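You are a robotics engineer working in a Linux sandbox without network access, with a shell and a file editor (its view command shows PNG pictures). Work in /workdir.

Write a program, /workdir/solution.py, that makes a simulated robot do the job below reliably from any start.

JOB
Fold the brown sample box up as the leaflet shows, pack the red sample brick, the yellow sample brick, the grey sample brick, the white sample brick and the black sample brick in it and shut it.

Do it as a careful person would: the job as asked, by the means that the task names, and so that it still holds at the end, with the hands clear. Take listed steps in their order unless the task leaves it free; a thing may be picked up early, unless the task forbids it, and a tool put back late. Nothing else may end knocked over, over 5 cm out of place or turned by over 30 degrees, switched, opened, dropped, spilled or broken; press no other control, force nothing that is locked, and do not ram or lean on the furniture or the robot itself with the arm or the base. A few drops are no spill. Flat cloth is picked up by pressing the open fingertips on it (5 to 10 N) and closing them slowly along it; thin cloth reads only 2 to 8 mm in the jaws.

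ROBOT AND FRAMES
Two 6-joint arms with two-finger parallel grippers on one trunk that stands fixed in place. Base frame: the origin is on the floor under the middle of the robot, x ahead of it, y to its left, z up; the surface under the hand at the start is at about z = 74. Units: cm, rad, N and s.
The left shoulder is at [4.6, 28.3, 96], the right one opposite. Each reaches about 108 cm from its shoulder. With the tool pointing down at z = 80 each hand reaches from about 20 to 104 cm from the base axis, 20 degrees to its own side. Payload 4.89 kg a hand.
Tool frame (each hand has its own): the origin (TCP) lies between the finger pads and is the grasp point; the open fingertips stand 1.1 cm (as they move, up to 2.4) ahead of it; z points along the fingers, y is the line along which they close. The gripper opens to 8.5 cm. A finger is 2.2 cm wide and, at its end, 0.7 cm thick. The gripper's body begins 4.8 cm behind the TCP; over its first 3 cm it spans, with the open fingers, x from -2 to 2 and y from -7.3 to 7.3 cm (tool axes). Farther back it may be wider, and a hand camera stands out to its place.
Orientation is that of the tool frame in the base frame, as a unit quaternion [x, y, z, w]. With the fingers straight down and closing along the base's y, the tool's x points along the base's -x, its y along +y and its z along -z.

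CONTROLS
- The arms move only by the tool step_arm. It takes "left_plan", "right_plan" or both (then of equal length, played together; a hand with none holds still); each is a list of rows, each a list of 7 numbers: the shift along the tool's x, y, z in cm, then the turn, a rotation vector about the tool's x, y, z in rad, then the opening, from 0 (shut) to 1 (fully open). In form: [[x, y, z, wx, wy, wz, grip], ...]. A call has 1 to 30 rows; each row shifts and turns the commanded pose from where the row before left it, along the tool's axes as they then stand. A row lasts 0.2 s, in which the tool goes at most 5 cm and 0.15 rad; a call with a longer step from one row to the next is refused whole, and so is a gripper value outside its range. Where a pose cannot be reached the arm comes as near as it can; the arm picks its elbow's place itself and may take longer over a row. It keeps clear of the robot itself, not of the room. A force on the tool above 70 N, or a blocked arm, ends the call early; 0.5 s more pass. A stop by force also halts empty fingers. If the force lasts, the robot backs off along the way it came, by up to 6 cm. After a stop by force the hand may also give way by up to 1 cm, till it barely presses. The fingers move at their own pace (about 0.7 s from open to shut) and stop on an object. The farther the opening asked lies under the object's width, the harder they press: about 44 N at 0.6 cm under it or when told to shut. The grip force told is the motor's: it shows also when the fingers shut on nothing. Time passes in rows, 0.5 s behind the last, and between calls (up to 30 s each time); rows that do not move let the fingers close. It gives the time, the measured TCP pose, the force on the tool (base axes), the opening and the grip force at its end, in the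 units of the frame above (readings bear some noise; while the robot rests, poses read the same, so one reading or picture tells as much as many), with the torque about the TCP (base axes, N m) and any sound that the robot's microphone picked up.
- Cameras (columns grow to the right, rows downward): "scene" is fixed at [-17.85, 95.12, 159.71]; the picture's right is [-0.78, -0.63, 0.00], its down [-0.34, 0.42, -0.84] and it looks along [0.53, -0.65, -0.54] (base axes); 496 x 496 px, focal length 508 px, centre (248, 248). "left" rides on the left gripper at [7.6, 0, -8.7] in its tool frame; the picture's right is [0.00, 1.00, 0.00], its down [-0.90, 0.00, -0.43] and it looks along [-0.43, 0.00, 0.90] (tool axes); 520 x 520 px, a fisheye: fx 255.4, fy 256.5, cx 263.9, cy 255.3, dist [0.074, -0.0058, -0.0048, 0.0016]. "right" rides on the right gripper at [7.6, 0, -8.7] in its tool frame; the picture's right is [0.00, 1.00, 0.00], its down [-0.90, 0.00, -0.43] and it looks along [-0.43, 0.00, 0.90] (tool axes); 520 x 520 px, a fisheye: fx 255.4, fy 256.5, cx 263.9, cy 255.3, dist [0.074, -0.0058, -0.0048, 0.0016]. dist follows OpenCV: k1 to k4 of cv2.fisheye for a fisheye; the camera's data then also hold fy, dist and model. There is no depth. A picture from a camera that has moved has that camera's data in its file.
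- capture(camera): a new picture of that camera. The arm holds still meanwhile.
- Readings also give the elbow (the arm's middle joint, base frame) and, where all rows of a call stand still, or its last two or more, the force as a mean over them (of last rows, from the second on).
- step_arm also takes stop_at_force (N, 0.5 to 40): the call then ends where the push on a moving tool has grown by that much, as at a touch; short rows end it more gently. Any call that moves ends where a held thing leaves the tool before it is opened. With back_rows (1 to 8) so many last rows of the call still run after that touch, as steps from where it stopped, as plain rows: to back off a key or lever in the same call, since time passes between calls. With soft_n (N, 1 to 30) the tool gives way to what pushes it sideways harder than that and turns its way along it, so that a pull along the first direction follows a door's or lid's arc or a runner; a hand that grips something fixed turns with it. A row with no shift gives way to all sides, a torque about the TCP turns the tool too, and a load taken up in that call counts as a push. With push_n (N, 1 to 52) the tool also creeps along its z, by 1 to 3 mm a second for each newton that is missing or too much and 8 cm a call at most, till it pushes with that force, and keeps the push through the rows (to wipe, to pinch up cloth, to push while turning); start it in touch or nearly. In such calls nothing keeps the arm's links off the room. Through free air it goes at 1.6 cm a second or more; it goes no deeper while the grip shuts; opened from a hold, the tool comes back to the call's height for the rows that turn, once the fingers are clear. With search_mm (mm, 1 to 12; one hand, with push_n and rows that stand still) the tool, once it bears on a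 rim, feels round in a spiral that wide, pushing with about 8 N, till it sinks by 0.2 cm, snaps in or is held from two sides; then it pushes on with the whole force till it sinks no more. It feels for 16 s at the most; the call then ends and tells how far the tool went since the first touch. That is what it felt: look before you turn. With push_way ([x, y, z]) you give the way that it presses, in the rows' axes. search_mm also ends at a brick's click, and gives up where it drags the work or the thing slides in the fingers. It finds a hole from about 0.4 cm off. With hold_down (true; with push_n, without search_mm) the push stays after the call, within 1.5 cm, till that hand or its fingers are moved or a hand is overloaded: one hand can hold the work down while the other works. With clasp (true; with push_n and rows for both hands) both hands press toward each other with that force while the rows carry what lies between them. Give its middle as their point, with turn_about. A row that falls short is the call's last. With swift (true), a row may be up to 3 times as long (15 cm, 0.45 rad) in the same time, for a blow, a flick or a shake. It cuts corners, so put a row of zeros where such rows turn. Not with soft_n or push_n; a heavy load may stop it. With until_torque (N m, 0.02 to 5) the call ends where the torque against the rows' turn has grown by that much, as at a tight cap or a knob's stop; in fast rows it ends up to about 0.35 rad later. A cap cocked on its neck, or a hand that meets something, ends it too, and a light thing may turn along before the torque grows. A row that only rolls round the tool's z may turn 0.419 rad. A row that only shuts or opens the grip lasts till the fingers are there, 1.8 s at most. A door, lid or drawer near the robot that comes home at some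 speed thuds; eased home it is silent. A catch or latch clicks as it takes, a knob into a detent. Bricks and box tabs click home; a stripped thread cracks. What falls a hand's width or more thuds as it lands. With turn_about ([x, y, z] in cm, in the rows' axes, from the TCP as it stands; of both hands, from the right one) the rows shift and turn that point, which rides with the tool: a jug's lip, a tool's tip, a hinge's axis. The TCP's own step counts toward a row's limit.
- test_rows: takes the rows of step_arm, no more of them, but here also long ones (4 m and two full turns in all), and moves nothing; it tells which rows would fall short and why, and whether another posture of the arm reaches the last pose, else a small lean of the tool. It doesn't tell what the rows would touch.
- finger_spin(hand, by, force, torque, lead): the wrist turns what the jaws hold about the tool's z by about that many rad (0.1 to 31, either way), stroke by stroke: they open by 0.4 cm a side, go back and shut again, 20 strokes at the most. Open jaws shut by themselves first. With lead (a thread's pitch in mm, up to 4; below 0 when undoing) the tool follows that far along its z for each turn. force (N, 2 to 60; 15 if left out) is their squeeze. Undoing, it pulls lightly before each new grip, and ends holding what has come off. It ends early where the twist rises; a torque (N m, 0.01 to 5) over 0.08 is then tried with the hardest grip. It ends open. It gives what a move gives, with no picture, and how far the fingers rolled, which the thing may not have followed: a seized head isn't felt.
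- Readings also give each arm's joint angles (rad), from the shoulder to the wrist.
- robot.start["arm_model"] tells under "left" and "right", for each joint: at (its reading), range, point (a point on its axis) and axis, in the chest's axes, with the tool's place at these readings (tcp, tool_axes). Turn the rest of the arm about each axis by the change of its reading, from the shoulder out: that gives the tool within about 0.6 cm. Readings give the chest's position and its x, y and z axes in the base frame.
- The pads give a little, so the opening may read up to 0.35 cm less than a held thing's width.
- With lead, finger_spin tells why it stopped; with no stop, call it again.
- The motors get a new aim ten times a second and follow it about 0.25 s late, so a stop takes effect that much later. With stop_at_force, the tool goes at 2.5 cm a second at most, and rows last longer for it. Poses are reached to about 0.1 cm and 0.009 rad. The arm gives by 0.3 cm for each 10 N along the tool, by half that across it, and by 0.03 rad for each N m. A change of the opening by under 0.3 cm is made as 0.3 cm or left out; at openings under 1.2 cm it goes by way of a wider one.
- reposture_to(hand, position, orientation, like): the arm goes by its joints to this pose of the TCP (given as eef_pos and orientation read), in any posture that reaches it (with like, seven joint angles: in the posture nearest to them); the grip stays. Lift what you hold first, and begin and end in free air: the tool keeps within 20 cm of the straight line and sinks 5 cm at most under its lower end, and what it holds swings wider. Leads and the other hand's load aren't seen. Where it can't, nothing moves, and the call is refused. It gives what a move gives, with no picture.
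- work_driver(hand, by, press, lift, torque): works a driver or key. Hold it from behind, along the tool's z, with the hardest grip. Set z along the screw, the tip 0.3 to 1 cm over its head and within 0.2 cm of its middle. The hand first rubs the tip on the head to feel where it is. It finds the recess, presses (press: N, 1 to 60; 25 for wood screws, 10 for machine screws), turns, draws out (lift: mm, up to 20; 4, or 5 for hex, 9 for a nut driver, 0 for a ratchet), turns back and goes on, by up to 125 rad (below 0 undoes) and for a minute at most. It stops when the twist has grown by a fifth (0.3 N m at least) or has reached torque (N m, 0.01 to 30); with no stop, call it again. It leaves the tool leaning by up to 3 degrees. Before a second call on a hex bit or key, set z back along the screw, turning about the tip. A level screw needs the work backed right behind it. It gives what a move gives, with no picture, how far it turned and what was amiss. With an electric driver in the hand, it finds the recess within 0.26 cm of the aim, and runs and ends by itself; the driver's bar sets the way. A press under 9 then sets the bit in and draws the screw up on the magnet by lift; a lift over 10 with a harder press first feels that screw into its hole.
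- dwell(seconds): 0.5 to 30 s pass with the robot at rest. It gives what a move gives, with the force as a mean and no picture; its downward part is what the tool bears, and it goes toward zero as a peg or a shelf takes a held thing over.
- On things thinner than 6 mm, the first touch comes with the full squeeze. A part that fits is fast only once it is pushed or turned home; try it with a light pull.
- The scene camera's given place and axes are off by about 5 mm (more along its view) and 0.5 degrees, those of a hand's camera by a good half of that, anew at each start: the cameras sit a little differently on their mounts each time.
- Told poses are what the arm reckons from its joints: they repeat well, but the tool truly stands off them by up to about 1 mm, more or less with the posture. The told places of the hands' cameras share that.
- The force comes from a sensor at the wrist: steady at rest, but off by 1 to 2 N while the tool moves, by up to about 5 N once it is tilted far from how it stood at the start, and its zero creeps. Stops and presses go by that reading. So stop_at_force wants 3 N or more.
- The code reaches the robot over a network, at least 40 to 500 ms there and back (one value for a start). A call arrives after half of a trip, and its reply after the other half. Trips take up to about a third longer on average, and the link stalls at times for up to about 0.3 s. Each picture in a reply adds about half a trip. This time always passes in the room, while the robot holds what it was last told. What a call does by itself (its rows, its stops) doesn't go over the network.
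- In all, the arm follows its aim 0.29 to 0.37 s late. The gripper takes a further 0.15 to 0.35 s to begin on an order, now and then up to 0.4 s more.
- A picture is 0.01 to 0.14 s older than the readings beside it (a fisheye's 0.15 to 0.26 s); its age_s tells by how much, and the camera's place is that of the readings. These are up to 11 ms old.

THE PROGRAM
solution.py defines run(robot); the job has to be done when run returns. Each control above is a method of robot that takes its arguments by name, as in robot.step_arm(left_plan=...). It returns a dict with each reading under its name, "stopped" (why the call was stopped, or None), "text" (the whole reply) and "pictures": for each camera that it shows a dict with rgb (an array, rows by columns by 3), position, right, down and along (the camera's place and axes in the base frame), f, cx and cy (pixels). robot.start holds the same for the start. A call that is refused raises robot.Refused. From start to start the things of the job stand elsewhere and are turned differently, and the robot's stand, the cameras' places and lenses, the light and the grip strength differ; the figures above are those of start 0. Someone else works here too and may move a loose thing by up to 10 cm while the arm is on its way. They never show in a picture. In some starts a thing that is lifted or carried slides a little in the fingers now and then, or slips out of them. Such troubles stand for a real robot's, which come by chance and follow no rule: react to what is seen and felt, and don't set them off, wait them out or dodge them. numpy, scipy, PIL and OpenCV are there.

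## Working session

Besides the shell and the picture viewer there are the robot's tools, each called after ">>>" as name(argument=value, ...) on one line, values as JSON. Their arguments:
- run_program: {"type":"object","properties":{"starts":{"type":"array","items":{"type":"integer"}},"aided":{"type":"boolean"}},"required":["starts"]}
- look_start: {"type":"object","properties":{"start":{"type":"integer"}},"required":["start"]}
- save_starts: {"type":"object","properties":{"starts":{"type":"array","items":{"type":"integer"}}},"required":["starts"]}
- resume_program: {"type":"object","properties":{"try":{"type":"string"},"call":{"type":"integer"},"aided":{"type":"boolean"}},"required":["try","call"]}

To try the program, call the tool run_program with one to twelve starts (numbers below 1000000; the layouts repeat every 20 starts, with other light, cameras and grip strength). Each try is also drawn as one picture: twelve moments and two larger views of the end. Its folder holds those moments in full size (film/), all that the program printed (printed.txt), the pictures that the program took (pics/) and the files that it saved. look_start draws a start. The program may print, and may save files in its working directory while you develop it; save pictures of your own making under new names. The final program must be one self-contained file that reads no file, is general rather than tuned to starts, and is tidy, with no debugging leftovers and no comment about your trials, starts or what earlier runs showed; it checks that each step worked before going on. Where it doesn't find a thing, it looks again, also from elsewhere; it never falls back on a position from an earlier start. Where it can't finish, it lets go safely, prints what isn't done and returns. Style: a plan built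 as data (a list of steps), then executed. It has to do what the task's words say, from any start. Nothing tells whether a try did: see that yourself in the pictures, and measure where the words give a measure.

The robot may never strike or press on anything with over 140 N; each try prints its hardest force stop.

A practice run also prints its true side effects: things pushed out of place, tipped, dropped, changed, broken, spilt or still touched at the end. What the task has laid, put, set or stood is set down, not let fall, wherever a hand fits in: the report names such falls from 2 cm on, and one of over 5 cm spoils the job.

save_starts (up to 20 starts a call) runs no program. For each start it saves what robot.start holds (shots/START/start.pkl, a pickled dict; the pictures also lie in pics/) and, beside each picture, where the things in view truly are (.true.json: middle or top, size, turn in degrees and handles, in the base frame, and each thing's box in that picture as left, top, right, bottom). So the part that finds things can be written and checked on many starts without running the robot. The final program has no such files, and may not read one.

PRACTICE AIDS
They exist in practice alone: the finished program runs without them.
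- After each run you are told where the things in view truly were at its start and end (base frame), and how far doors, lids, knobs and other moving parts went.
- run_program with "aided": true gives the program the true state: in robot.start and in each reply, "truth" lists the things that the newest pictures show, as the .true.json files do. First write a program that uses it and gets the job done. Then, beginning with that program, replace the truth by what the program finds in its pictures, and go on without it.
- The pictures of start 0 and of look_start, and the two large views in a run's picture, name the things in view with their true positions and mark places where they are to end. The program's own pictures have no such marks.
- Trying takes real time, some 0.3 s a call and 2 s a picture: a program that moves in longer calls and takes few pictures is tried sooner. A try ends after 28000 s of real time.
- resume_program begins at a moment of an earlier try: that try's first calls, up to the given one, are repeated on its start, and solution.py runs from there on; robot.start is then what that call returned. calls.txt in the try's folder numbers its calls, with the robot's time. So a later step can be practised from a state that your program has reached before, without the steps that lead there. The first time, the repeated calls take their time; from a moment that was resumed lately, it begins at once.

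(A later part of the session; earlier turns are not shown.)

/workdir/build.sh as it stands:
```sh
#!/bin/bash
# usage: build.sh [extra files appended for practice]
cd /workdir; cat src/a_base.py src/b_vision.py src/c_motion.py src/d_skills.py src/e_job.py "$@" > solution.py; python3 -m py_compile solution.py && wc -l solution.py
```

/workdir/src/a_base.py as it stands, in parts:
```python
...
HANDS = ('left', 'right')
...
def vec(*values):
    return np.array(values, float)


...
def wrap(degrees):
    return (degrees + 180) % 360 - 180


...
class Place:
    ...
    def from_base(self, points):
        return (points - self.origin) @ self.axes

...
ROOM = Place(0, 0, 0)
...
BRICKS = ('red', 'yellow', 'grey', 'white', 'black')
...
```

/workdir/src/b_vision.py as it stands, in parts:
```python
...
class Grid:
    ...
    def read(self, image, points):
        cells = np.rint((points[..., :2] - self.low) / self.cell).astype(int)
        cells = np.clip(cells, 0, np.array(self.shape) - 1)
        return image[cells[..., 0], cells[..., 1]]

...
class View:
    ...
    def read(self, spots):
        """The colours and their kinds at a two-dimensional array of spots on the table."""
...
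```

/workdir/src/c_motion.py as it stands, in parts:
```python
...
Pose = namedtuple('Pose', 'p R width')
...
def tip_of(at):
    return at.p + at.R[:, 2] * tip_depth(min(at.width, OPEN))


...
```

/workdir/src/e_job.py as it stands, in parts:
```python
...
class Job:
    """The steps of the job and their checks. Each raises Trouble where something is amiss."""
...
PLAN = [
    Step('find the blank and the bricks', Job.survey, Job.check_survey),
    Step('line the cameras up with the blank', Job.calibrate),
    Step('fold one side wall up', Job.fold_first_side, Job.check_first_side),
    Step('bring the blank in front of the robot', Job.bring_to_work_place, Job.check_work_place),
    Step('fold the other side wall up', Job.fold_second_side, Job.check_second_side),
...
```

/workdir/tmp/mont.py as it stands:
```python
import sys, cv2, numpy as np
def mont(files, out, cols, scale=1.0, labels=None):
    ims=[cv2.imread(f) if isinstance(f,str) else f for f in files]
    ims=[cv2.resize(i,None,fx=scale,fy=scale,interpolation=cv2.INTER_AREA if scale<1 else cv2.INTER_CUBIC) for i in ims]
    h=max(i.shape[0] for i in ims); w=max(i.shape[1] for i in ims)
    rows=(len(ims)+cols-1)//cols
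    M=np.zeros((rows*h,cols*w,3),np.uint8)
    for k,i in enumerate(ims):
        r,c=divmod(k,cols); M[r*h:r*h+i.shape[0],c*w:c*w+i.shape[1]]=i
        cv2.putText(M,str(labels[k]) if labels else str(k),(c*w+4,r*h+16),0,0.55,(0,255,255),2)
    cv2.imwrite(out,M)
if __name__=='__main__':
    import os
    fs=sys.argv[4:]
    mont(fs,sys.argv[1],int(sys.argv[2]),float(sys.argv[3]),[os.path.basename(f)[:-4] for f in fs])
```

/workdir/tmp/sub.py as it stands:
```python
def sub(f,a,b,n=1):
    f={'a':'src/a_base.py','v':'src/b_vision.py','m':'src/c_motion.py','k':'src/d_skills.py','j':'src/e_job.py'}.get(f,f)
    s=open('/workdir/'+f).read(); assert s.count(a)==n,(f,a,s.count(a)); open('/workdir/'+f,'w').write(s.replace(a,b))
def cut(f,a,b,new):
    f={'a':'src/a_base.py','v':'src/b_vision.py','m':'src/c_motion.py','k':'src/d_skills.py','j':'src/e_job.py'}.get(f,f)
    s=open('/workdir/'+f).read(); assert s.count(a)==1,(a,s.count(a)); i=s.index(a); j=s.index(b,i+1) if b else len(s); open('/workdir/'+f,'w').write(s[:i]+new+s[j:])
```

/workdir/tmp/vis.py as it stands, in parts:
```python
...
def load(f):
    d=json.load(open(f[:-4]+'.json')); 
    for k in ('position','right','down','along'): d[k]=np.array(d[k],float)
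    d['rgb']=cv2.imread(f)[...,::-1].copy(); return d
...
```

```bash
cd /workdir && sed -n 23,90p dev/lib1.py; cat dev/x1.py; python3 - <<'E'
import json,glob
t=json.load(open(glob.glob('/workdir/shots/3/pics/*scene*.true.json')[0]))
t=t['things'] if isinstance(t,dict) else t
for x in t[:6]: print(x)
print([x['name'] for x in t])
E
tail -30 runs/034_start3/printed.txt
```

```text
    def meas(s,h): return A(*s.last[h+'_eef_pos']),Rot.from_quat(s.last[h+'_orientation']).as_matrix()
    def sync(s,h): s.cmd[h]=s.meas(h)
    def note(s,r):
        s.now={t['name']:t for t in r.get('truth',[])}
        s.T.update(s.now)
    def setbox(s):
        b=s.T['brown sample box']; s.c=A(b['centre'][0],b['centre'][1],74.0); s.B=rot((0,0,1),b['yaw'])
    def local(s,pR): return s.B.T@(pR[0]-s.c),s.B.T@pR[1]
    def tip(s,h):
        p,R=s.local(s.meas(h)); return p+R@s.off[h]
    def ctip(s,h):
        p,R=s.local(s.cmd[h]); return p+R@s.off[h]
    def R(s,h): return s.local(s.cmd[h])[1]
    def use(s,h,w,side=0):
        s.w[h]=w; s.off[h]=A(0,side*w/2,tipz(w))
    def rows(s,h,way,step=4.3,turn=0.14):
        p,R=s.local(s.cmd[h]); out=[]; off=s.off[h]; t=p+R@off
        for wp in way:
            q=np.asarray(wp[0],float); Q=R if len(wp)<2 or wp[1] is None else wp[1]
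            if len(wp)>2: s.w[h]=wp[2]
            w=Rot.from_matrix(R.T@Q).as_rotvec()
            n=max(1,int(np.ceil(max(np.linalg.norm(q-t)/step,np.linalg.norm(w)/turn)-1e-6)))
            d=(q-t)/n
            for i in range(n):
                R2=R@Rot.from_rotvec(w/n).as_matrix(); t=t+d; p2=t-R2@off
                out.append([*map(float,R.T@(p2-p)),*map(float,w/n),float(np.clip(s.w[h]/8.5,0,1))])
                R=R2; p=p2
        return out
    def play(s,plans,**kw):
        n=max(len(r) for r in plans.values())
        plans={h:r+[[0,0,0,0,0,0,r[-1][6]]]*(n-len(r)) for h,r in plans.items()}
        for i in range(0,n,30):
            s.last=s.r.step_arm(**{h+'_plan':r[i:i+30] for h,r in plans.items()},**kw); s.note(s.last)
            for h,r in plans.items():
                p,R=s.cmd[h]
                for row in r[i:i+30]:
                    p=p+R@A(*row[:3]); R=R@Rot.from_rotvec(row[3:6]).as_matrix()
                s.cmd[h]=(p,R)
                if s.last['stopped']: s.sync(h)
                elif 'push_n' in kw:
                    d=R@A(*kw.get('push_way',(0,0,1))); s.cmd[h]=(p+d*((s.meas(h)[0]-p)@d+kw['push_n']*(0.015+0.015*abs(d@R[:,2]))),R)
            for l in s.last['text'].split('\n'):
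                if not l.startswith(('left_','right_','chest','clock','left joints','right joints')) and 'as much as was asked' not in l: print('   TEXT',l[:250])
            if s.last['stopped'] and 'left the tool' in s.last['text']:
                import re; k=i+int(re.search(r'stopped in row (\d+)',s.last['text']).group(1))
                if k<n: return s.play({h:r[k:] for h,r in plans.items()},**kw)
            if s.last['stopped']: break
        return s.last
    def go(s,h,way,step=4.3,turn=0.14,push=None,**kw):
        if push is not None:
            kw['push_n']=float(np.linalg.norm(push)); kw['push_way']=list(map(float,s.R(h).T@unit(push)))
        return s.play({h:s.rows(h,way,step,turn)},**kw)
    def both(s,wl,wr,step=4.3,turn=0.14,**kw):
        return s.play({'left':s.rows('left',wl,step,turn),'right':s.rows('right',wr,step,turn)},**kw)
    def press(s,h,f,n=5,**kw):
        return s.go(h,[(s.ctip(h),)]*n,push=f,**kw)
    def force(s,h): return s.B.T@A(*s.last[h+'_contact_force'])
    def log(s,tag,h=None,cam=None):
        if cam:
            for c in cam.split(): s.note(s.r.capture(camera=c))
        b=s.now.get('brown sample box')
        t=' '.join(f"{SHORT[n[17:]]}={t['now']:.0f}" for n,t in s.now.items() if n[17:] in SHORT and abs(t['now'])>0.5)
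        bb=f"box={(s.B.T@(A(*b['centre'])-s.c)).round(1)},{b['yaw']:.0f},t{b['tilt']}" if b else ''
        print(f"{s.last['clock']:.0f}s/{time.time()-s.t0:.0f}",tag,*([f"{x[0]}:{s.tip(x)} F{s.force(x).round(1)} w{s.last[x+'_opening']}" for x in h.split()] if h else []),t,bb)

def run(robot):
    import pickle
    job=Job(robot); H=job.hands; rng=np.random.default_rng(0); out=[]
    job.scene.ground.to_obstacle[:]=99
    for h in HANDS: H.rise(h,34)
    for h in HANDS: park(H,h)
    for k,(tip,R) in enumerate([(vec(52,5,14),frame(-Z,V)),(vec(52,5,14),frame(-Z,U)),(vec(52,5,14),turn(U,-25)@frame(-Z,-U)),(vec(48,0,14),turn(Z,-150)@turn(U,55)@frame(-Z,-V))]):
        try: H.reach('left',pose(tip,R,0),ROOM,heights=(20,))
        except Trouble as e: print(e); continue
        for n in range(45):
            R2=turn(turn(Z,rng.uniform(0,360))@U,rng.uniform(0,50))@turn(Z,rng.uniform(-120,120))@frame(-Z,V)
            g=H.to_base(pose(tip+vec(rng.uniform(-12,12),rng.uniform(-6,2),rng.uniform(-3,14)),R2,8.5),ROOM)
            a=H.aims['right']; m=shifted(g,-22*V)
            ps=[a,m]+[shifted(g,-V*d) for d in range(21,-1,-1)]
            rows=[[*map(float,x.R.T@(y.p-x.p)),*map(float,rotation_between(x,y)),1.0] for x,y in zip(ps,ps[1:])]
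            try: t=robot.test_rows(right_plan=rows)['text']
            except robot.Refused as e: t='REF '+str(e)
            out.append((tuple(H.aims['left']),[tuple(p) for p in ps[1:]],t))
    pickle.dump(out,open('gap.pkl','wb')); print(out[0][2][:600]); print(out[1][2][:600])
{'name': 'brown sample box', 'centre': [48.6, -4.0, 74.1], 'size': [19.3, 14.8, 0.3], 'yaw': -88.0, 'tilt': 0, 'foot_top_z': [74.0, 74.3], 'box': [255, 237, 352, 309]}
{'name': 'red sample brick', 'centre': [54.6, -27.9, 74.9], 'size': [6.4, 3.0, 1.9], 'yaw': 36.0, 'tilt': 0, 'foot_top_z': [74.0, 75.9], 'box': [389, 223, 421, 253]}
{'name': 'brown sample box inside', 'top': [48.8, -4.0, 74.3], 'size': [16.6, 11.1], 'yaw': -88.0}
{'name': 'yellow sample brick', 'centre': [44.5, -26.2, 74.9], 'size': [6.4, 3.0, 1.9], 'yaw': 2.0, 'tilt': 0, 'foot_top_z': [74.0, 75.9], 'box': [395, 265, 418, 296]}
{'name': 'grey sample brick', 'centre': [63.9, -21.0, 74.9], 'size': [6.4, 3.0, 1.9], 'yaw': -35.0, 'tilt': 0, 'foot_top_z': [74.0, 75.9], 'box': [355, 188, 379, 218]}
{'name': 'white sample brick', 'centre': [55.2, 24.6, 74.9], 'size': [6.4, 3.0, 1.9], 'yaw': 44.0, 'tilt': 0, 'foot_top_z': [74.0, 75.9], 'box': [156, 238, 187, 268]}
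['brown sample box', 'red sample brick', 'brown sample box inside', 'yellow sample brick', 'grey sample brick', 'white sample brick', 'black sample brick', 'leaflet', 'brown sample box left lid wing', 'brown sample box left back ear', 'brown sample box right back ear', 'brown sample box right side', 'brown sample box left side', 'brown sample box right lid wing', 'brown sample box lid', 'brown sample box right front ear']
636s/13 tucked r:[0.07 5.16 5.6 ] F[-1.   2.3  0.7] w6.53 l:[-0.08 -5.76  6.56] F[-3.5 -6.7  3.4] w0.0 Fl=102 Wt=84 Lid=75 Bw=85 Fw=89 Iw=95 RBe=89 LBe=89 Rw=90 box=[-0.2  0.1  0.1],-148,t0
638s/18 a18 r:[0.04 4.96 5.22] F[0.1 3.3 0.9] w6.53 l:[-0.1  -5.91  5.91] F[-2.6 -6.8  3.3] w0.0 Fl=101 Wt=84 Lid=78 Bw=86 Fw=89 Iw=95 RBe=89 LBe=89 Rw=90 box=[-0.2  0.1  0.1],-148,t0
640s/21 a12 r:[0.02 4.89 5.14] F[0.1 3.9 4.9] w6.6 l:[-0.06 -6.16  5.77] F[-2.8 -6.5  0.7] w0.0 Fl=95 Wt=84 Lid=80 Fw=89 Iw=95 Bw=86 RBe=89 LBe=89 Rw=90 box=[-0.2  0.1  0.1],-148,t0
641s/26 off r:[0.02 4.88 5.13] F[0.2 3.9 5.4] w6.6 Lid=80 Bw=86 Wt=84 Fl=92 Fw=89 Iw=95 RBe=89 LBe=89 Rw=90 box=[-0.2  0.1  0.1],-148,t0
647s/39 down r:[-0.01  4.65  4.41] F[-0.1  1.4  2.8] w6.53 Lid=91 Bw=88 Wt=84 Fw=89 Fl=89 Iw=95 RBe=90 LBe=90 Rw=90 box=[-0.2  0.1  0.1],-148,t0
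649s/41 free r:[0.05 4.88 5.14] F[0.1 0.6 0.1] w6.47 Lid=92 Bw=87 Wt=84 Fw=89 Fl=88 Iw=95 RBe=89 LBe=90 Rw=90 box=[-0.2  0.1  0.1],-148,t0
650s/42 free r:[0.02 5.06 5.99] F[0.3 1.  0.4] w6.47 Lid=92 Bw=87 Wt=84 Fw=89 Fl=88 Iw=95 RBe=89 LBe=90 Rw=90 box=[-0.2  0.1  0.1],-148,t0
652s/44 free r:[ 0.07  5.27 16.48] F[-0.4  0.6  0.2] w6.47 Wt=84 Fw=89 Fl=88 Iw=95 Lid=92 Bw=87 Lw=88 Ls=90 Rw=90 box=[-0.2  0.1  0.1],-148,t0
673s/64 later r:[ 0.07  5.27 16.46] F[-0.6  0.8  0.1] w6.47 Wt=84 Fw=89 Fl=88 Iw=95 Lid=92 Bw=87 Lw=88 Ls=90 Rw=90 box=[-0.2  0.1  0.1],-148,t0
```

```bash
cd /workdir && cat > dev/log.py <<'E'


# ===== practice-only logging =====
import time as _time, traceback as _tb, pickle as _pk
np.set_printoptions(precision=2, suppress=True, linewidth=220)
SHORT={'right side':'Rs','left side':'Ls','right front ear':'RFe','left front ear':'LFe','right back ear':'RBe','left back ear':'LBe','front wall':'Fw','wall top':'Wt','inner wall':'Iw','back wall':'Bw','lid':'Lid','left lid wing':'Lw','right lid wing':'Rw','lid flap':'Fl','left wing':'Lw','right wing':'Rw','flap':'Fl'}
class _L:
    f=None; job=None; T={}; now={}; n=0; clock=0; t0=_time.time(); pic=0; fit=None; mis=None
def _log(*a):
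    if _L.f is None: _L.f=open('log.txt','w')
    print(f'[{_L.n} {_L.clock:.0f}s]',*a,file=_L.f,flush=True)
def _angles(T): return ' '.join(f"{SHORT[n[17:]]}={t['now']:.0f}" for n,t in sorted(T.items()) if n[17:] in SHORT and abs(t.get('now',0))>0.5)
def _where():
    st=[f for f in _tb.extract_stack() if f.name not in ('play','move','push','press','_where','call','<module>','run','_run','attempt','perform','grip','shift','_see','wrapped') and 'solution' in f.filename]
    return '>'.join(f.name for f in st[-3:])+(f':{st[-1].lineno}' if st else '')
class _Robot:
    def __init__(s,r): s.r=r; s.start=r.start; s.Refused=r.Refused; s.note(r.start)
    def note(s,r):
        _L.clock=r.get('clock',_L.clock)
        if r.get('truth'): _L.now={t['name']:t for t in r['truth']}; _L.T.update(_L.now)
    def __getattr__(s,name):
        def call(**k):
            _L.n+=1
            r=getattr(s.r,name)(**k); s.note(r); job=_L.job; out=''
            if name=='capture': _L.pic+=1; _log('capture',k['camera'],_L.pic,_where()); return r
            for h in HANDS:
                if h+'_plan' in k or name=='dwell' and h in job.holding:
                    at=Pose(vec(*r[h+'_eef_pos']),Rotation.from_quat(r[h+'_orientation']).as_matrix(),r[h+'_opening']); P=job.scene.box or ROOM
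                    out+=f" {h[0]}:{P.from_base(tip_of(at))} F{(P.axes.T@vec(*r[h+'_contact_force'])).round(0)} w{at.width:.2f} r{len(k.get(h+'_plan',[]))}"
            txt=' | '.join(l[:160] for l in r['text'].split('\n') if not l.startswith(('left_','right_','chest','clock','left joints','right joints')))
            _log(_where(),out,*[f'{a}={b:.0f}' for a,b in k.items() if a in('push_n','stop_at_force','seconds')],txt)
            return r
        return call
def _boxerr(place):
    b=_L.now.get('brown sample box')
    return f"err({place.from_base(vec(*b['centre']))[:2]},{wrap(b['yaw']-place.yaw):.1f},t{b['tilt']})" if b else ''
_fit,_mis=fit_box,misfit
def fit_box(views,place,folds,doubts,cameras=()):
    r=_fit(views,place,folds,doubts,cameras)
    _log('  FIT',f'({r[0].x:.2f},{r[0].y:.2f},{r[0].yaw:.1f}) moved({place.from_base(r[0].origin)[:2]},{wrap(r[0].yaw-place.yaw):.1f})',_boxerr(r[0]),f'agree {r[2]:.0f}',' '.join(f'{SHORT[n]}={a:.0f}' for n,a in sorted(r[1].items()) if abs(a)>1.5),'| TRUE',_angles(_L.now),*[c.mount for c in cameras])
    if len(views)==1:
        v=views[0]; _pk.dump((dict(v.picture),v.camera.mount,v.camera.table,(place.x,place.y,place.yaw),folds,doubts,(r[0].x,r[0].y,r[0].yaw),r[1],_L.now),open(f'fit_{_L.n:03d}.pkl','wb'))
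    return r
def misfit(view,solids):
    r=_mis(view,solids); _log('  MISFIT',f'{r:.1f}'); return r
_nb=Job.note_bricks
def note_bricks(self,views):
    r=_nb(self,views); out=[]
    for n,b in r.items():
        t=_L.T.get(n+' sample brick')
        out.append(f"{n}({b.place.x:.1f},{b.place.y:.1f},{b.place.yaw:.0f},h{b.height})"+(f"err({b.place.from_base(vec(*t['centre']))[:2]},{wrap(2*(t['yaw']-b.place.yaw))/2:.0f})" if t else ''))
    if out: _log('  BRICKS',*out)
    return r
Job.note_bricks=note_bricks
_attempt=attempt
def attempt(job,step,*a,**k):
    _L.job=job; _log('=====',step.name)
    try: ok=_attempt(job,step,*a,**k)
    except Exception: _log(_tb.format_exc()); raise
    b=job.scene.box
    if not ok or PRINT_STEPS: print(f"{_L.n} {_L.clock:.0f}s {step.name[:26]}: {'ok' if ok else 'FAILED'}",b and f'({b.x:.0f},{b.y:.0f},{b.yaw:.0f})',_angles(_L.now))
    try: _pk.dump({k:v for k,v in job.__dict__.items() if k not in('robot','hands','scene','cameras')}|{'scene':job.scene.__dict__,'aims':job.hands.aims,'heard':job.hands.heard,'cameras':job.cameras,'next':PLAN.index(step)+1},open(f'state_{PLAN.index(step):02d}_{_L.n}.pkl','wb'))
    except Exception as e: _log('no state',e)
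    return ok and step.name!=STOP_AFTER
_print=print
def print(*a,**k):
    if 'file' not in k: _log('PRINT',*a)
    _print(*a,**k)
PRINT_STEPS=False; STOP_AFTER=None
_run=run
def run(robot):
    _run(_Robot(robot)); print(f'{_L.n} calls, {_L.clock:.0f} s, real {_time.time()-_L.t0:.0f} s;',_angles(_L.T))
E
echo "PRINT_STEPS=True" > dev/v.py
./build.sh dev/log.py dev/v.py
python3 - <<'E'
exec(open('/workdir/tmp/sub.py').read())
import json,glob
for i in range(20):
    T={}
    for f in glob.glob(f'/workdir/shots/{i}/pics/*.true.json'):
        t=json.load(open(f)); T.update({x['name']:x for x in (t['things'] if isinstance(t,dict) else t)})
    L=T.get('leaflet'); print(i,L and (L['centre'],L['yaw'],L['size']), [n for n in 'red yellow grey white black'.split() if n+' sample brick' not in T])
E
```

```text
1739 solution.py
0 ([81.1, 35.6, 87.3], -97.0, [42.0, 19.3, 26.5]) []
1 ([82.0, 45.7, 87.3], -99.0, [42.0, 19.3, 26.5]) []
2 ([96.1, 45.3, 87.3], -84.0, [42.0, 19.3, 26.5]) []
3 ([76.5, 35.3, 87.3], -101.0, [42.0, 19.3, 26.5]) []
4 ([76.9, 49.9, 87.3], -90.0, [42.0, 19.3, 26.5]) []
5 ([82.7, 38.1, 87.3], -83.0, [42.0, 19.3, 26.5]) []
6 ([86.2, 41.4, 87.3], -86.0, [42.0, 19.3, 26.5]) []
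7 ([67.9, 26.4, 87.3], -98.0, [42.0, 19.3, 26.5]) []
8 None []
9 None []
10 None []
11 None []
12 ([77.3, 39.2, 87.3], -89.0, [42.0, 19.3, 26.5]) []
13 ([80.2, 47.9, 87.3], -88.0, [42.0, 19.3, 26.5]) []
14 None []
15 None []
16 None []
17 ([87.3, 35.5, 87.3], -98.0, [42.0, 19.3, 26.5]) []
18 None []
19 ([78.7, 46.8, 87.3], -78.0, [42.0, 19.3, 26.5]) []
```

>>> run_program(starts=[3], aided=true)

```text
start 3: the program ran to its end; ended at 535 s after 274 calls; force stops 0; side effects: none; picture: runs/036_start3/film.png
truly, at the start (base frame, cm): brown sample box middle [48.6, -4.0, 74.1], turned -88.0 degrees; red sample brick middle [54.6, -27.9, 74.9], turned 36.0 degrees; brown sample box inside top [48.8, -4.0, 74.3], turned -88.0 degrees; yellow sample brick middle [44.5, -26.2, 74.9], turned 2.0 degrees; grey sample brick middle [63.9, -21.0, 74.9], turned -35.0 degrees; white sample brick middle [55.2, 24.6, 74.9], turned 44.0 degrees; black sample brick middle [46.6, 21.9, 74.9], turned -162.0 degrees; leaflet middle [76.5, 35.3, 87.3], turned -101.0 degrees; brown sample box left lid wing middle [67.6, 7.6, 74.1], turned to 0.0 degrees (shut 90.0, open 0.0); brown sample box left back ear middle [57.9, 8.3, 74.1], turned to 0.0 degrees (shut 90.0, open 0.0); brown sample box right back ear middle [58.7, -15.7, 74.1], turned to 0.0 degrees (shut 90.0, open 0.0); brown sample box right side middle [49.0, -16.0, 74.1], turned to 0.0 degrees (shut 90.0, open 0.0); brown sample box left side middle [48.2, 8.0, 74.1], turned to 0.0 degrees (shut 90.0, open 0.0); brown sample box right lid wing middle [68.3, -14.4, 74.1], turned to 0.0 degrees (shut 90.0, open 0.0); brown sample box lid middle [67.6, -3.4, 74.1], turned to 0.0 degrees (shut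 90.0, open 0.0); brown sample box right front ear middle [39.0, -16.4, 74.1], turned to -0.0 degrees (shut 90.0, open 0.0)
truly, at the end (base frame, cm): brown sample box middle [50.6, -6.1, 74.2], turned -89.0 degrees; red sample brick middle [54.6, -27.9, 74.9], turned 36.0 degrees; brown sample box inside top [50.8, -6.1, 74.3], turned -89.0 degrees; yellow sample brick middle [44.6, -30.9, 74.9], turned 2.0 degrees; grey sample brick middle [63.1, -33.9, 74.9], turned -35.0 degrees; white sample brick middle [55.2, 24.6, 74.9], turned 44.0 degrees; black sample brick middle [46.6, 21.9, 74.9], turned -162.0 degrees; brown sample box right front ear middle [40.9, -16.3, 76.5], turned to -0.8 degrees (shut 90.0, open 0.0); brown sample box right side middle [50.8, -16.0, 76.5], turned to 83.0 degrees (shut 90.0, open 0.0); leaflet middle [76.5, 35.3, 87.3], turned -101.0 degrees; brown sample box right back ear middle [60.6, -15.9, 76.5], turned to -0.8 degrees (shut 90.0, open 0.0)
truly, parts that move: brown sample box left lid wing turns from 90 (shut) to 0 (open) degrees: 0 at the start, 0 to 0.2 on the way, 0.2 at the end; brown sample box left back ear turns from 90 (shut) to 0 (open) degrees: 0 at the start, -16.7 to 0.1 on the way, -4.8 at the end; brown sample box right back ear turns from 90 (shut) to 0 (open) degrees: 0 at the start, -14 to 0 on the way, -0.8 at the end; brown sample box right side turns from 90 (shut) to 0 (open) degrees: 0 at the start, 0 to 141.2 on the way, 83 at the end; brown sample box left side turns from 90 (shut) to 0 (open) degrees: 0 at the start, 0 to 142.1 on the way, 83 at the end; brown sample box right lid wing turns from 90 (shut) to 0 (open) degrees: 0 at the start, 0 to 0 on the way, 0 at the end; brown sample box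 lid turns from 90 (shut) to 0 (open) degrees: 0 at the start, -0.1 to 0.2 on the way, 0 at the end; brown sample box right front ear turns from 90 (shut) to 0 (open) degrees: -0 at the start, -14 to -0 on the way, -0.8 at the end
42 66s find the blank and the bri: ok (49,-4,-88) 
60 102s line the cameras up with t: ok (49,-4,-88) 
125 232s fold one side wall up: ok (49,-4,-88) RBe=-1 Rs=83
149 278s bring the blank in front o: ok (51,-6,-90) RBe=-1 RFe=-1 Rs=83
Could not fold the other side wall up: the fingers landed on something at the black brick.
201 388s fold the other side wall u: ok (51,-6,-89) LBe=-5 Ls=83 RBe=-1 RFe=-1 Rs=83
Could not fold the left front ear in: the box does not look as it should.
Could not fold the left front ear in: the box does not look as it should.
Could not fold the left front ear in: the box does not look as it should.
274 535s fold the left front ear in: FAILED (51,-6,-89) RBe=-1 RFe=-1 Rs=83
Not done: fold the left front ear in; fold the left back ear in; fold the right front ear in; fold the right back ear in; fold the front wall up and roll the inner wall over; click the tabs into their slots; fold the back wall up; pack the red brick; pack the yellow brick; pack the grey brick; pack the white brick; pack the black brick; fold the left wing in; fold the right wing in; fold the flap in; shut the lid; take the hands away.
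274 calls, 535 s, real 739 s; LBe=-5 LFe=-5 Ls=83 RBe=-1 RFe=-1 Rs=83
```

```bash
cd /workdir && ls runs/036_start3 | head -80 | tr '\n' ' '; grep -E "=====|FIT|BRICKS|PRINT|stopped" runs/036_start3/log.txt | cut -c1-330 | head -90
```

```text
calls.txt film film.png fit_046.pkl fit_056.pkl fit_098.pkl fit_106.pkl fit_125.pkl fit_136.pkl fit_149.pkl fit_174.pkl fit_182.pkl fit_201.pkl fit_209.pkl fit_217.pkl fit_221.pkl fit_232.pkl fit_240.pkl fit_244.pkl fit_255.pkl fit_263.pkl fit_267.pkl log.txt pics printed.txt solution.py state_00_42.pkl state_01_60.pkl state_02_125.pkl state_03_149.pkl state_04_201.pkl state_05_274.pkl [0 0s] ===== find the blank and the bricks
[42 66s]   FIT (48.77,-3.99,-88.1) moved([0.   0.27],-0.1) err([ 0.   -0.17],0.1,t0) agree 634  | TRUE  [-0.38  0.03  0.52  0.14  0.55  0.18] [ 0.48 -0.01 -0.29  0.06 -0.43 -0.09]
[42 66s]   BRICKS red(54.7,-27.6,38,h1.9)err([-0.27 -0.16],-2) black(46.9,21.9,22,h1.9)err([-0.31  0.14],-4) yellow(44.8,-26.1,-1,h1.9)err([-0.26 -0.08],3) grey(63.9,-20.8,146,h1.9)err([-0.16  0.17],-1) white(55.5,24.5,44,h1.9)err([-0.15  0.26],0)
[42 66s] PRINT 42 66s find the blank and the bri: ok (49,-4,-88) 
[42 66s] ===== line the cameras up with the blank
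[46 76s]   FIT (48.99,-4.13,-88.1) moved([0.14 0.22],-0.1) err([-0.14 -0.39],0.1,t0) agree 132  | TRUE 
[46 76s]   MISFIT 0.0
[46 76s]   BRICKS black(47.1,21.6,16,h1.9)err([-0.41  0.46],2) white(55.5,24.2,47,h1.9)err([0.08 0.5 ],-3)
[56 95s]   FIT (48.92,-3.90,-88.1) moved([-0.23 -0.06],0.1) err([ 0.09 -0.32],0.1,t0) agree 132  | TRUE 
[56 95s]   MISFIT 0.0
[56 95s]   BRICKS red(54.9,-27.5,42,h1.9)err([-0.47 -0.12],-6) grey(64.1,-20.8,143,h1.9)err([0.07 0.3 ],2)
[60 102s]   FIT (48.74,-4.06,-87.6) moved([ 0.16 -0.19],0.5) err([-0.07 -0.13],-0.4,t0) agree 486  | TRUE  [ 0.17  0.33  0.7   0.54  0.34 -0.53] [ 0.04  0.38 -0.18  0.49  0.15 -0.37]
[60 102s]   MISFIT 0.0
[60 102s]   MISFIT 0.0
[60 102s]   MISFIT 0.0
[60 102s]   MISFIT 0.0
[60 102s] PRINT 60 102s line the cameras up with t: ok (49,-4,-88) 
[60 102s] ===== fold one side wall up
[66 115s]   BRICKS grey(63.7,-20.9,148,h1.9)err([-0.18 -0.04],-3) red(54.6,-27.9,33,h1.9)err([ 0.   -0.03],3) yellow(44.6,-26.3,2,h1.9)err([-0.14  0.08],-0)
[74 128s] put_aside>shift_brick>move_brick:1053  r:[26.68 -5.28  0.49] F[-0.  0.  1.] w6.36 r1 stop_at_force=5 stopped in row 1 (right hand): the force on the tool changed by as much as was asked; the commanded pose now lies on the row's line, as far along as the tool go
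[81 137s]   BRICKS red(54.8,-27.9,36,h1.9)err([-0.22  0.12],0) grey(63.8,-21.0,145,h1.9)err([-0.09 -0.09],-0)
[89 155s] put_aside>shift_brick>move_brick:1053  r:[30.47 13.02  0.43] F[-0.  0.  1.] w6.36 r1 stop_at_force=5 stopped in row 1 (right hand): the force on the tool changed by as much as was asked; the commanded pose now lies on the row's line, as far along as the tool go
[98 171s]   FIT (48.76,-4.05,-87.6) moved([-0.01  0.03],-0.0) err([-0.06 -0.16],-0.4,t0) agree 132  | TRUE 
[98 171s]   MISFIT 0.0
[98 171s]   BRICKS black(46.6,21.4,17,h1.9)err([0.15 0.43],1) white(54.9,24.3,49,h1.9)err([ 0.47 -0.02],-5)
[106 189s]   FIT (48.77,-4.09,-87.6) moved([0.04 0.01],0.0) err([-0.1  -0.17],-0.4,t0) agree 118  | TRUE 
[106 189s]   MISFIT 0.0
[106 189s]   BRICKS red(54.8,-27.7,45,h1.9)err([-0.34  0.01],-9)
[125 232s]   FIT (48.80,-3.97,-87.8) moved([-0.12  0.04],-0.2) err([-0.07 -0.1 ],-0.2,t0) agree 112 Rs=85 | TRUE RBe=-1 Rs=83
[125 232s]   MISFIT 0.0
[125 232s]   BRICKS red(54.8,-27.6,41,h1.9)err([-0.34 -0.11],-5)
[125 232s] PRINT 125 232s fold one side wall up: ok (49,-4,-88) RBe=-1 Rs=83
[125 232s] ===== bring the blank in front of the robot
[136 255s]   FIT (48.84,-3.98,-87.8) moved([0.01 0.04],0.0) err([-0.08 -0.14],-0.2,t0) agree 129 Rs=85 | TRUE RBe=-1 RFe=-1 Rs=83
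[136 255s]   MISFIT 0.0
[136 255s]   BRICKS black(75.7,-33.7,-10,h1.9)err([-38.36  49.71],28) red(54.8,-27.6,43,h1.9)err([-0.38 -0.08],-7)
[149 278s]   FIT (50.90,-5.96,-89.6) moved([-0.04 -0.1 ],0.4) err([-0.06 -0.1 ],-0.4,t0) agree 128 Rs=85 | TRUE RBe=-1 RFe=-1 Rs=83
[149 278s]   MISFIT 0.0
[149 278s]   BRICKS red(54.7,-27.2,37,h3.0)err([-0.54 -0.5 ],-1)
[149 278s] PRINT 149 278s bring the blank in front o: ok (51,-6,-90) RBe=-1 RFe=-1 Rs=83
[149 278s] ===== fold the other side wall up
[153 284s]   BRICKS red(54.9,-28.2,32,h1.9)err([-0.07  0.39],4) grey(63.1,-34.1,146,h1.9)err([ 0.13 -0.12],-1)
[160 296s]   BRICKS black(46.6,22.1,19,h1.9)err([-0.08 -0.14],-1) white(55.2,24.7,45,h1.9)err([-0.09 -0.1 ],-1)
[160 296s]   BRICKS black(46.6,22.1,19,h1.9)err([-0.08 -0.14],-1) white(55.2,24.7,45,h1.9)err([-0.09 -0.1 ],-1)
[164 303s]   BRICKS white(55.1,24.7,44,h1.9)err([-0.04 -0.16],0) black(46.7,22.1,18,h1.9)err([-0.13 -0.16],-0)
[167 313s] put_aside>shift_brick>move_brick:1043  l:[-28.12  -4.04   1.29] F[0. 0. 1.] w8.52 r1 stop_at_force=8 stopped in row 1 (left hand): the force on the tool changed by as much as was asked; the commanded pose now lies on the row's line, as far along as the tool got
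[167 313s] PRINT Could not fold the other side wall up: the fingers landed on something at the black brick.
[174 327s]   FIT (50.87,-5.97,-89.6) moved([ 0.01 -0.02],0.0) err([-0.07 -0.07],-0.4,t0) agree 130 Rs=85 | TRUE RBe=-1 RFe=-1 Rs=83
[174 327s]   MISFIT 0.0
[174 327s]   BRICKS black(47.7,-27.7,87,h1.9)err([49.51  3.74],-69) red(54.8,-27.2,37,h3.0)err([-0.59 -0.48],-1)
[182 346s]   FIT (50.93,-5.95,-89.5) moved([-0.02  0.06],0.0) err([-0.05 -0.13],-0.5,t0) agree 116 Rs=86 | TRUE RBe=-1 RFe=-1 Rs=83
[182 346s]   MISFIT 8.3
[182 346s]   BRICKS white(54.6,23.6,46,h1.9)err([1.15 0.3 ],-2) black(46.6,21.3,20,h1.9)err([0.22 0.53],-2)
[201 388s]   FIT (51.02,-6.06,-89.4) moved([0.11 0.1 ],0.1) err([-0.06 -0.12],-0.6,t0) agree 107 Ls=83 Rs=86 | TRUE LBe=-5 Ls=83 RBe=-1 RFe=-1 Rs=83
[201 388s]   MISFIT 8.4
[201 388s] PRINT 201 388s fold the other side wall u: ok (51,-6,-89) LBe=-5 Ls=83 RBe=-1 RFe=-1 Rs=83
[201 388s] ===== fold the left front ear in
[209 407s]   FIT (51.01,-6.06,-89.5) moved([ 0.01 -0.02],-0.1) err([-0.06 -0.11],-0.5,t0) agree 120 Ls=84 Rs=84 | TRUE LBe=-5 Ls=83 RBe=-1 RFe=-1 Rs=83
[209 407s]   MISFIT 0.0
[217 424s]   FIT (50.97,-6.12,-89.1) moved([ 0.05 -0.04],0.4) err([-0.02 -0.17],-0.9,t0) agree 112 Ls=83 Rs=93 | TRUE Ls=83 RBe=-1 RFe=-1 Rs=90
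[217 424s]   MISFIT 57.2
[217 424s]   FIT (50.97,-6.12,-89.1) moved([ 0.05 -0.04],0.4) err([-0.02 -0.17],-0.9,t0) agree 112 Ls=83 Rs=93 | TRUE Ls=83 RBe=-1 RFe=-1 Rs=90
[217 424s]   MISFIT 57.2
[221 429s]   FIT (50.87,-6.23,-89.1) moved([ 0.16 -0.14],0.4) err([-0.13 -0.06],-0.9,t0) agree 109 Ls=82 Rs=92 | TRUE Ls=83 RBe=-1 RFe=-1 Rs=90
[221 429s]   MISFIT 43.3
[221 429s]   FIT (50.87,-6.23,-89.1) moved([ 0.16 -0.14],0.4) err([-0.13 -0.06],-0.9,t0) agree 109 Ls=82 Rs=92 | TRUE Ls=83 RBe=-1 RFe=-1 Rs=90
[221 429s]   MISFIT 43.3
[221 429s] PRINT Could not fold the left front ear in: the box does not look as it should.
[232 452s]   FIT (50.94,-6.13,-89.1) moved([ 0.06 -0.07],0.4) err([-0.03 -0.14],-0.9,t0) agree 120 Ls=84 Rs=85 | TRUE LBe=-5 Ls=83 RBe=-1 RFe=-1 Rs=83
[232 452s]   MISFIT 0.0
[232 452s]   BRICKS red(54.8,-27.2,37,h3.0)err([-0.57 -0.48],-1)
[240 469s]   FIT (50.90,-6.09,-88.9) moved([-0.04 -0.03],0.2) err([ 0.  -0.2],-0.1,t0) agree 111 Ls=83 Rs=93 | TRUE Ls=83 RBe=-1 RFe=-1 Rs=90
[240 469s]   MISFIT 55.0
[240 469s]   FIT (50.90,-6.09,-88.9) moved([ 0.46 -0.04],0.2) err([ 0.  -0.2],-0.1,t0) agree 111 Ls=83 Rs=93 | TRUE Ls=83 RBe=-1 RFe=-1 Rs=90
[240 469s]   MISFIT 55.0
[244 474s]   FIT (50.82,-6.22,-88.9) moved([ 0.09 -0.11],0.2) err([-0.12 -0.12],-0.1,t0) agree 108 Ls=82 Rs=92 | TRUE Ls=83 RBe=-1 RFe=-1 Rs=90
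[244 474s]   MISFIT 46.8
[244 474s]   FIT (50.82,-6.22,-88.9) moved([ 0.09 -0.11],0.2) err([-0.12 -0.12],-0.1,t0) agree 108 Ls=82 Rs=92 | TRUE Ls=83 RBe=-1 RFe=-1 Rs=90
[244 474s]   MISFIT 46.8
[244 474s] PRINT Could not fold the left front ear in: the box does not look as it should.
[255 497s]   FIT (50.89,-6.13,-88.9) moved([-0.   -0.05],0.2) err([-0.03 -0.19],-0.1,t0) agree 120 Ls=84 Rs=85 | TRUE LBe=-5 Ls=83 RBe=-1 RFe=-1 Rs=83
[255 497s]   MISFIT 0.0
[255 497s]   BRICKS black(47.8,-28.5,89,h1.9)err([50.35  2.07],-71) red(54.8,-27.2,37,h3.0)err([-0.63 -0.45],-1)
[263 514s]   FIT (50.82,-6.14,-88.4) moved([ 0.01 -0.07],0.5) err([-0.05 -0.22],-0.6,t0) agree 112 Ls=83 Rs=92 | TRUE Ls=83 RBe=-1 RFe=-1 Rs=90
[263 514s]   MISFIT 58.9
[263 514s]   FIT (50.82,-6.14,-88.4) moved([ 0.01 -0.07],0.5) err([-0.05 -0.22],-0.6,t0) agree 112 Ls=83 Rs=92 | TRUE Ls=83 RBe=-1 RFe=-1 Rs=90
[263 514s]   MISFIT 58.9
[267 519s]   FIT (50.76,-6.23,-88.4) moved([ 0.1  -0.14],0.5) err([-0.13 -0.15],-0.6,t0) agree 108 Ls=82 Rs=92 | TRUE Ls=83 RBe=-1 RFe=-1 Rs=90
[267 519s]   MISFIT 43.2
[267 519s]   FIT (50.76,-6.23,-88.4) moved([ 0.1  -0.14],0.5) err([-0.13 -0.15],-0.6,t0) agree 108 Ls=82 Rs=92 | TRUE Ls=83 RBe=-1 RFe=-1 Rs=90
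```

```bash
cd /workdir && grep -E "^\[(6[6-9]|7[0-6]|16[0-9]) " runs/036_start3/log.txt | cut -c1-250; sed -n 160,170p runs/036_start3/calls.txt | cut -c1-400; ls runs/036_start3/pics | head -80 | tr '\n' ' '; grep capture runs/036_start3/log.txt | cut -c1-60 | tr '\n' ';'
```

```text
[66 115s] capture right 13 find_brick>look>capture:1236
[66 115s]   BRICKS grey(63.7,-20.9,148,h1.9)err([-0.18 -0.04],-3) red(54.6,-27.9,33,h1.9)err([ 0.   -0.03],3) yellow(44.6,-26.3,2,h1.9)err([-0.14  0.08],-0)
[67 117s] shift_brick>move_brick>reach:710  r:[22.04 -5.03  9.97] F[0. 0. 0.] w8.52 r2 
[68 118s] shift_brick>move_brick>reach:712  r:[21.94 -5.01  3.41] F[ 0. -0. -0.] w8.52 r2 
[69 120s] put_aside>shift_brick>move_brick:1043  r:[21.95 -5.01  1.2 ] F[-0.  1.  0.] w8.52 r1 stop_at_force=8 
[70 122s] put_aside>shift_brick>move_brick:1045  r:[21.95 -5.01  0.51] F[-0. -0.  0.] w6.36 r4 
[71 123s] move_brick>reach>rise:698  r:[21.94 -5.05  3.52] F[ 0. -0. -1.] w6.36 r1 
[72 125s] shift_brick>move_brick>reach:710  r:[26.8  -5.37  3.4 ] F[-0.  1. -1.] w6.36 r2 
[73 126s] shift_brick>move_brick>reach:712  r:[26.69 -5.35  3.06] F[ 0.  0. -1.] w6.36 r1 
[74 128s] put_aside>shift_brick>move_brick:1053  r:[26.68 -5.28  0.49] F[-0.  0.  1.] w6.36 r1 stop_at_force=5 stopped in row 1 (right hand): the force on the tool changed by as much as was asked; the commanded pose now lies on the row's line, as far
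[75 130s] put_aside>shift_brick>move_brick:1054  r:[26.68 -5.28  0.78] F[-0.  0.  0.] w7.40 r3 
[76 131s] shift_brick>move_brick>rise:698  r:[26.8  -5.29  8.04] F[ 0.  0. -1.] w7.40 r2 
[160 296s] capture left 21 search_table>look>capture:1236
[160 296s]   BRICKS black(46.6,22.1,19,h1.9)err([-0.08 -0.14],-1) white(55.2,24.7,45,h1.9)err([-0.09 -0.1 ],-1)
[160 296s]   BRICKS black(46.6,22.1,19,h1.9)err([-0.08 -0.14],-1) white(55.2,24.7,45,h1.9)err([-0.09 -0.1 ],-1)
[161 301s] look>hover>reach:710  l:[-35.22  -6.53  12.89] F[-0.  0.  0.] w0.00 r14 
[162 302s] look>hover>reach:712  l:[-35.2   -6.54  12.89] F[0. 0. 0.] w0.00 r1 
[163 303s] find_brick>look>hover:834  l:[-35.21  -6.55  12.89] F[0. 0. 0.] w0.00 r2 
[164 303s] capture left 22 find_brick>look>capture:1236
[164 303s]   BRICKS white(55.1,24.7,44,h1.9)err([-0.04 -0.16],0) black(46.7,22.1,18,h1.9)err([-0.13 -0.16],-0)
[165 310s] shift_brick>move_brick>reach:710  l:[-28.11  -4.05  10.09] F[-1.  1.  0.] w8.52 r24 
[166 311s] shift_brick>move_brick>reach:712  l:[-28.13  -4.09   3.36] F[0. 0. 1.] w8.52 r2 
[167 313s] put_aside>shift_brick>move_brick:1043  l:[-28.12  -4.04   1.29] F[0. 0. 1.] w8.52 r1 stop_at_force=8 stopped in row 1 (left hand): the force on the tool changed by as much as was asked; the commanded pose now lies on the row's line, as far
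[167 313s] PRINT Could not fold the other side wall up: the fingers landed on something at the black brick.
[168 315s] park>reach>rise:698  l:[-28.15  -4.02  24.04] F[-0.  1.  1.] w8.52 r6 
[169 319s] free>park>reach:710  l:[-45.98  -6.61  33.94] F[-0.  0.  0.] w8.52 r14 
160 296.5 s capture
161 300.8 s step_arm
162 301.9 s step_arm
163 303.2 s step_arm
164 303.5 s capture
165 309.6 s step_arm
166 310.9 s step_arm
167 313.0 s step_arm
168 315.1 s step_arm
169 318.8 s step_arm
170 319.9 s step_arm
000_left.json 000_left.png 000_right.json 000_right.png 000_scene.json 000_scene.png 013_left.json 013_left.png 018_left.json 018_left.png 023_left.json 023_left.png 028_left.json 028_left.png 035_right.json 035_right.png 040_right.json 040_right.png 045_right.json 045_right.png 050_right.json 050_right.png 058_left.json 058_left.png 063_left.json 063_left.png 071_right.json 071_right.png 076_right.json 076_right.png 084_right.json 084_right.png 102_right.json 102_right.png 123_left.json 123_left.png 133_right.json 133_right.png 155_right.json 155_right.png 168_right.json 168_right.png 182_right.json 182_right.png 187_right.json 187_right.png 194_left.json 194_left.png 199_left.json 199_left.png 210_right.json 210_right.png 219_left.json 219_left.png 240_left.json 240_left.png 249_right.json 249_right.png 258_left.json 258_left.png 262_left.json 262_left.png 274_right.json 274_right.png 283_left.json 283_left.png 287_left.json 287_left.png 299_right.json 299_right.png 307_left.json 307_left.png 311_left.json 311_left.png [10 16s] capture left 1 survey>capture:1236;[14 22s] capture left 2 survey>capture:1236;[18 28s] capture left 3 survey>capture:1236;[22 34s] capture left 4 survey>capture:1236;[28 44s] capture right 5 survey>capture:1236;[32 50s] capture right 6 survey>capture:1236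;[36 56s] capture right 7 survey>capture:1236;[40 61s] capture right 8 survey>capture:1236;[46 76s] capture left 9 see>look>capture:1236;[50 83s] capture left 10 calibrate>look>capture:1236;[56 95s] capture right 11 see>look>capture:1236;[60 102s] capture right 12 calibrate>look>capture:1236;[66 115s] capture right 13 find_brick>look>capture:1236;[81 137s] capture right 14 find_brick>look>capture:1236;[98 171s] capture left 15 see>look>capture:1236;[106 189s] capture right 16 see>look>capture:1236;[125 232s] capture right 17 see>look>capture:1236;[136 255s] capture right 18 see>look>capture:1236;[149 278s] capture right 19 see>look>capture:1236;[153 284s] capture right 20 find_brick>look>capture:1236;[160 296s] capture left 21 search_table>look>capture:1236;[164 303s] capture left 22 find_brick>look>capture:1236;[174 327s] capture right 23 see>look>capture:1236;[182 346s] capture left 24 see>look>capture:1236;[201 388s] capture left 25 see>look>capture:1236;[209 407s] capture right 26 see>look>capture:1236;[217 424s] capture left 27 see>look>capture:1236;[221 429s] capture left 28 see>look>capture:1236;[232 452s] capture right 29 see>look>capture:1236;[240 469s] capture left 30 see>look>capture:1236;[244 474s] capture left 31 see>look>capture:1236;[255 497s] capture right 32 see>look>capture:1236;[263 514s] capture left 33 see>look>capture:1236;[267 519s] capture left 34 see>look>capture:1236;
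```

```bash
cd /workdir && P=runs/036_start3/pics; python3 tmp/mont.py tmp/m.png 3 1.0 $P/168_right.png $P/199_left.png $P/210_right.png $P/219_left.png $P/258_left.png $P/262_left.png
```

```text
(no output)
```

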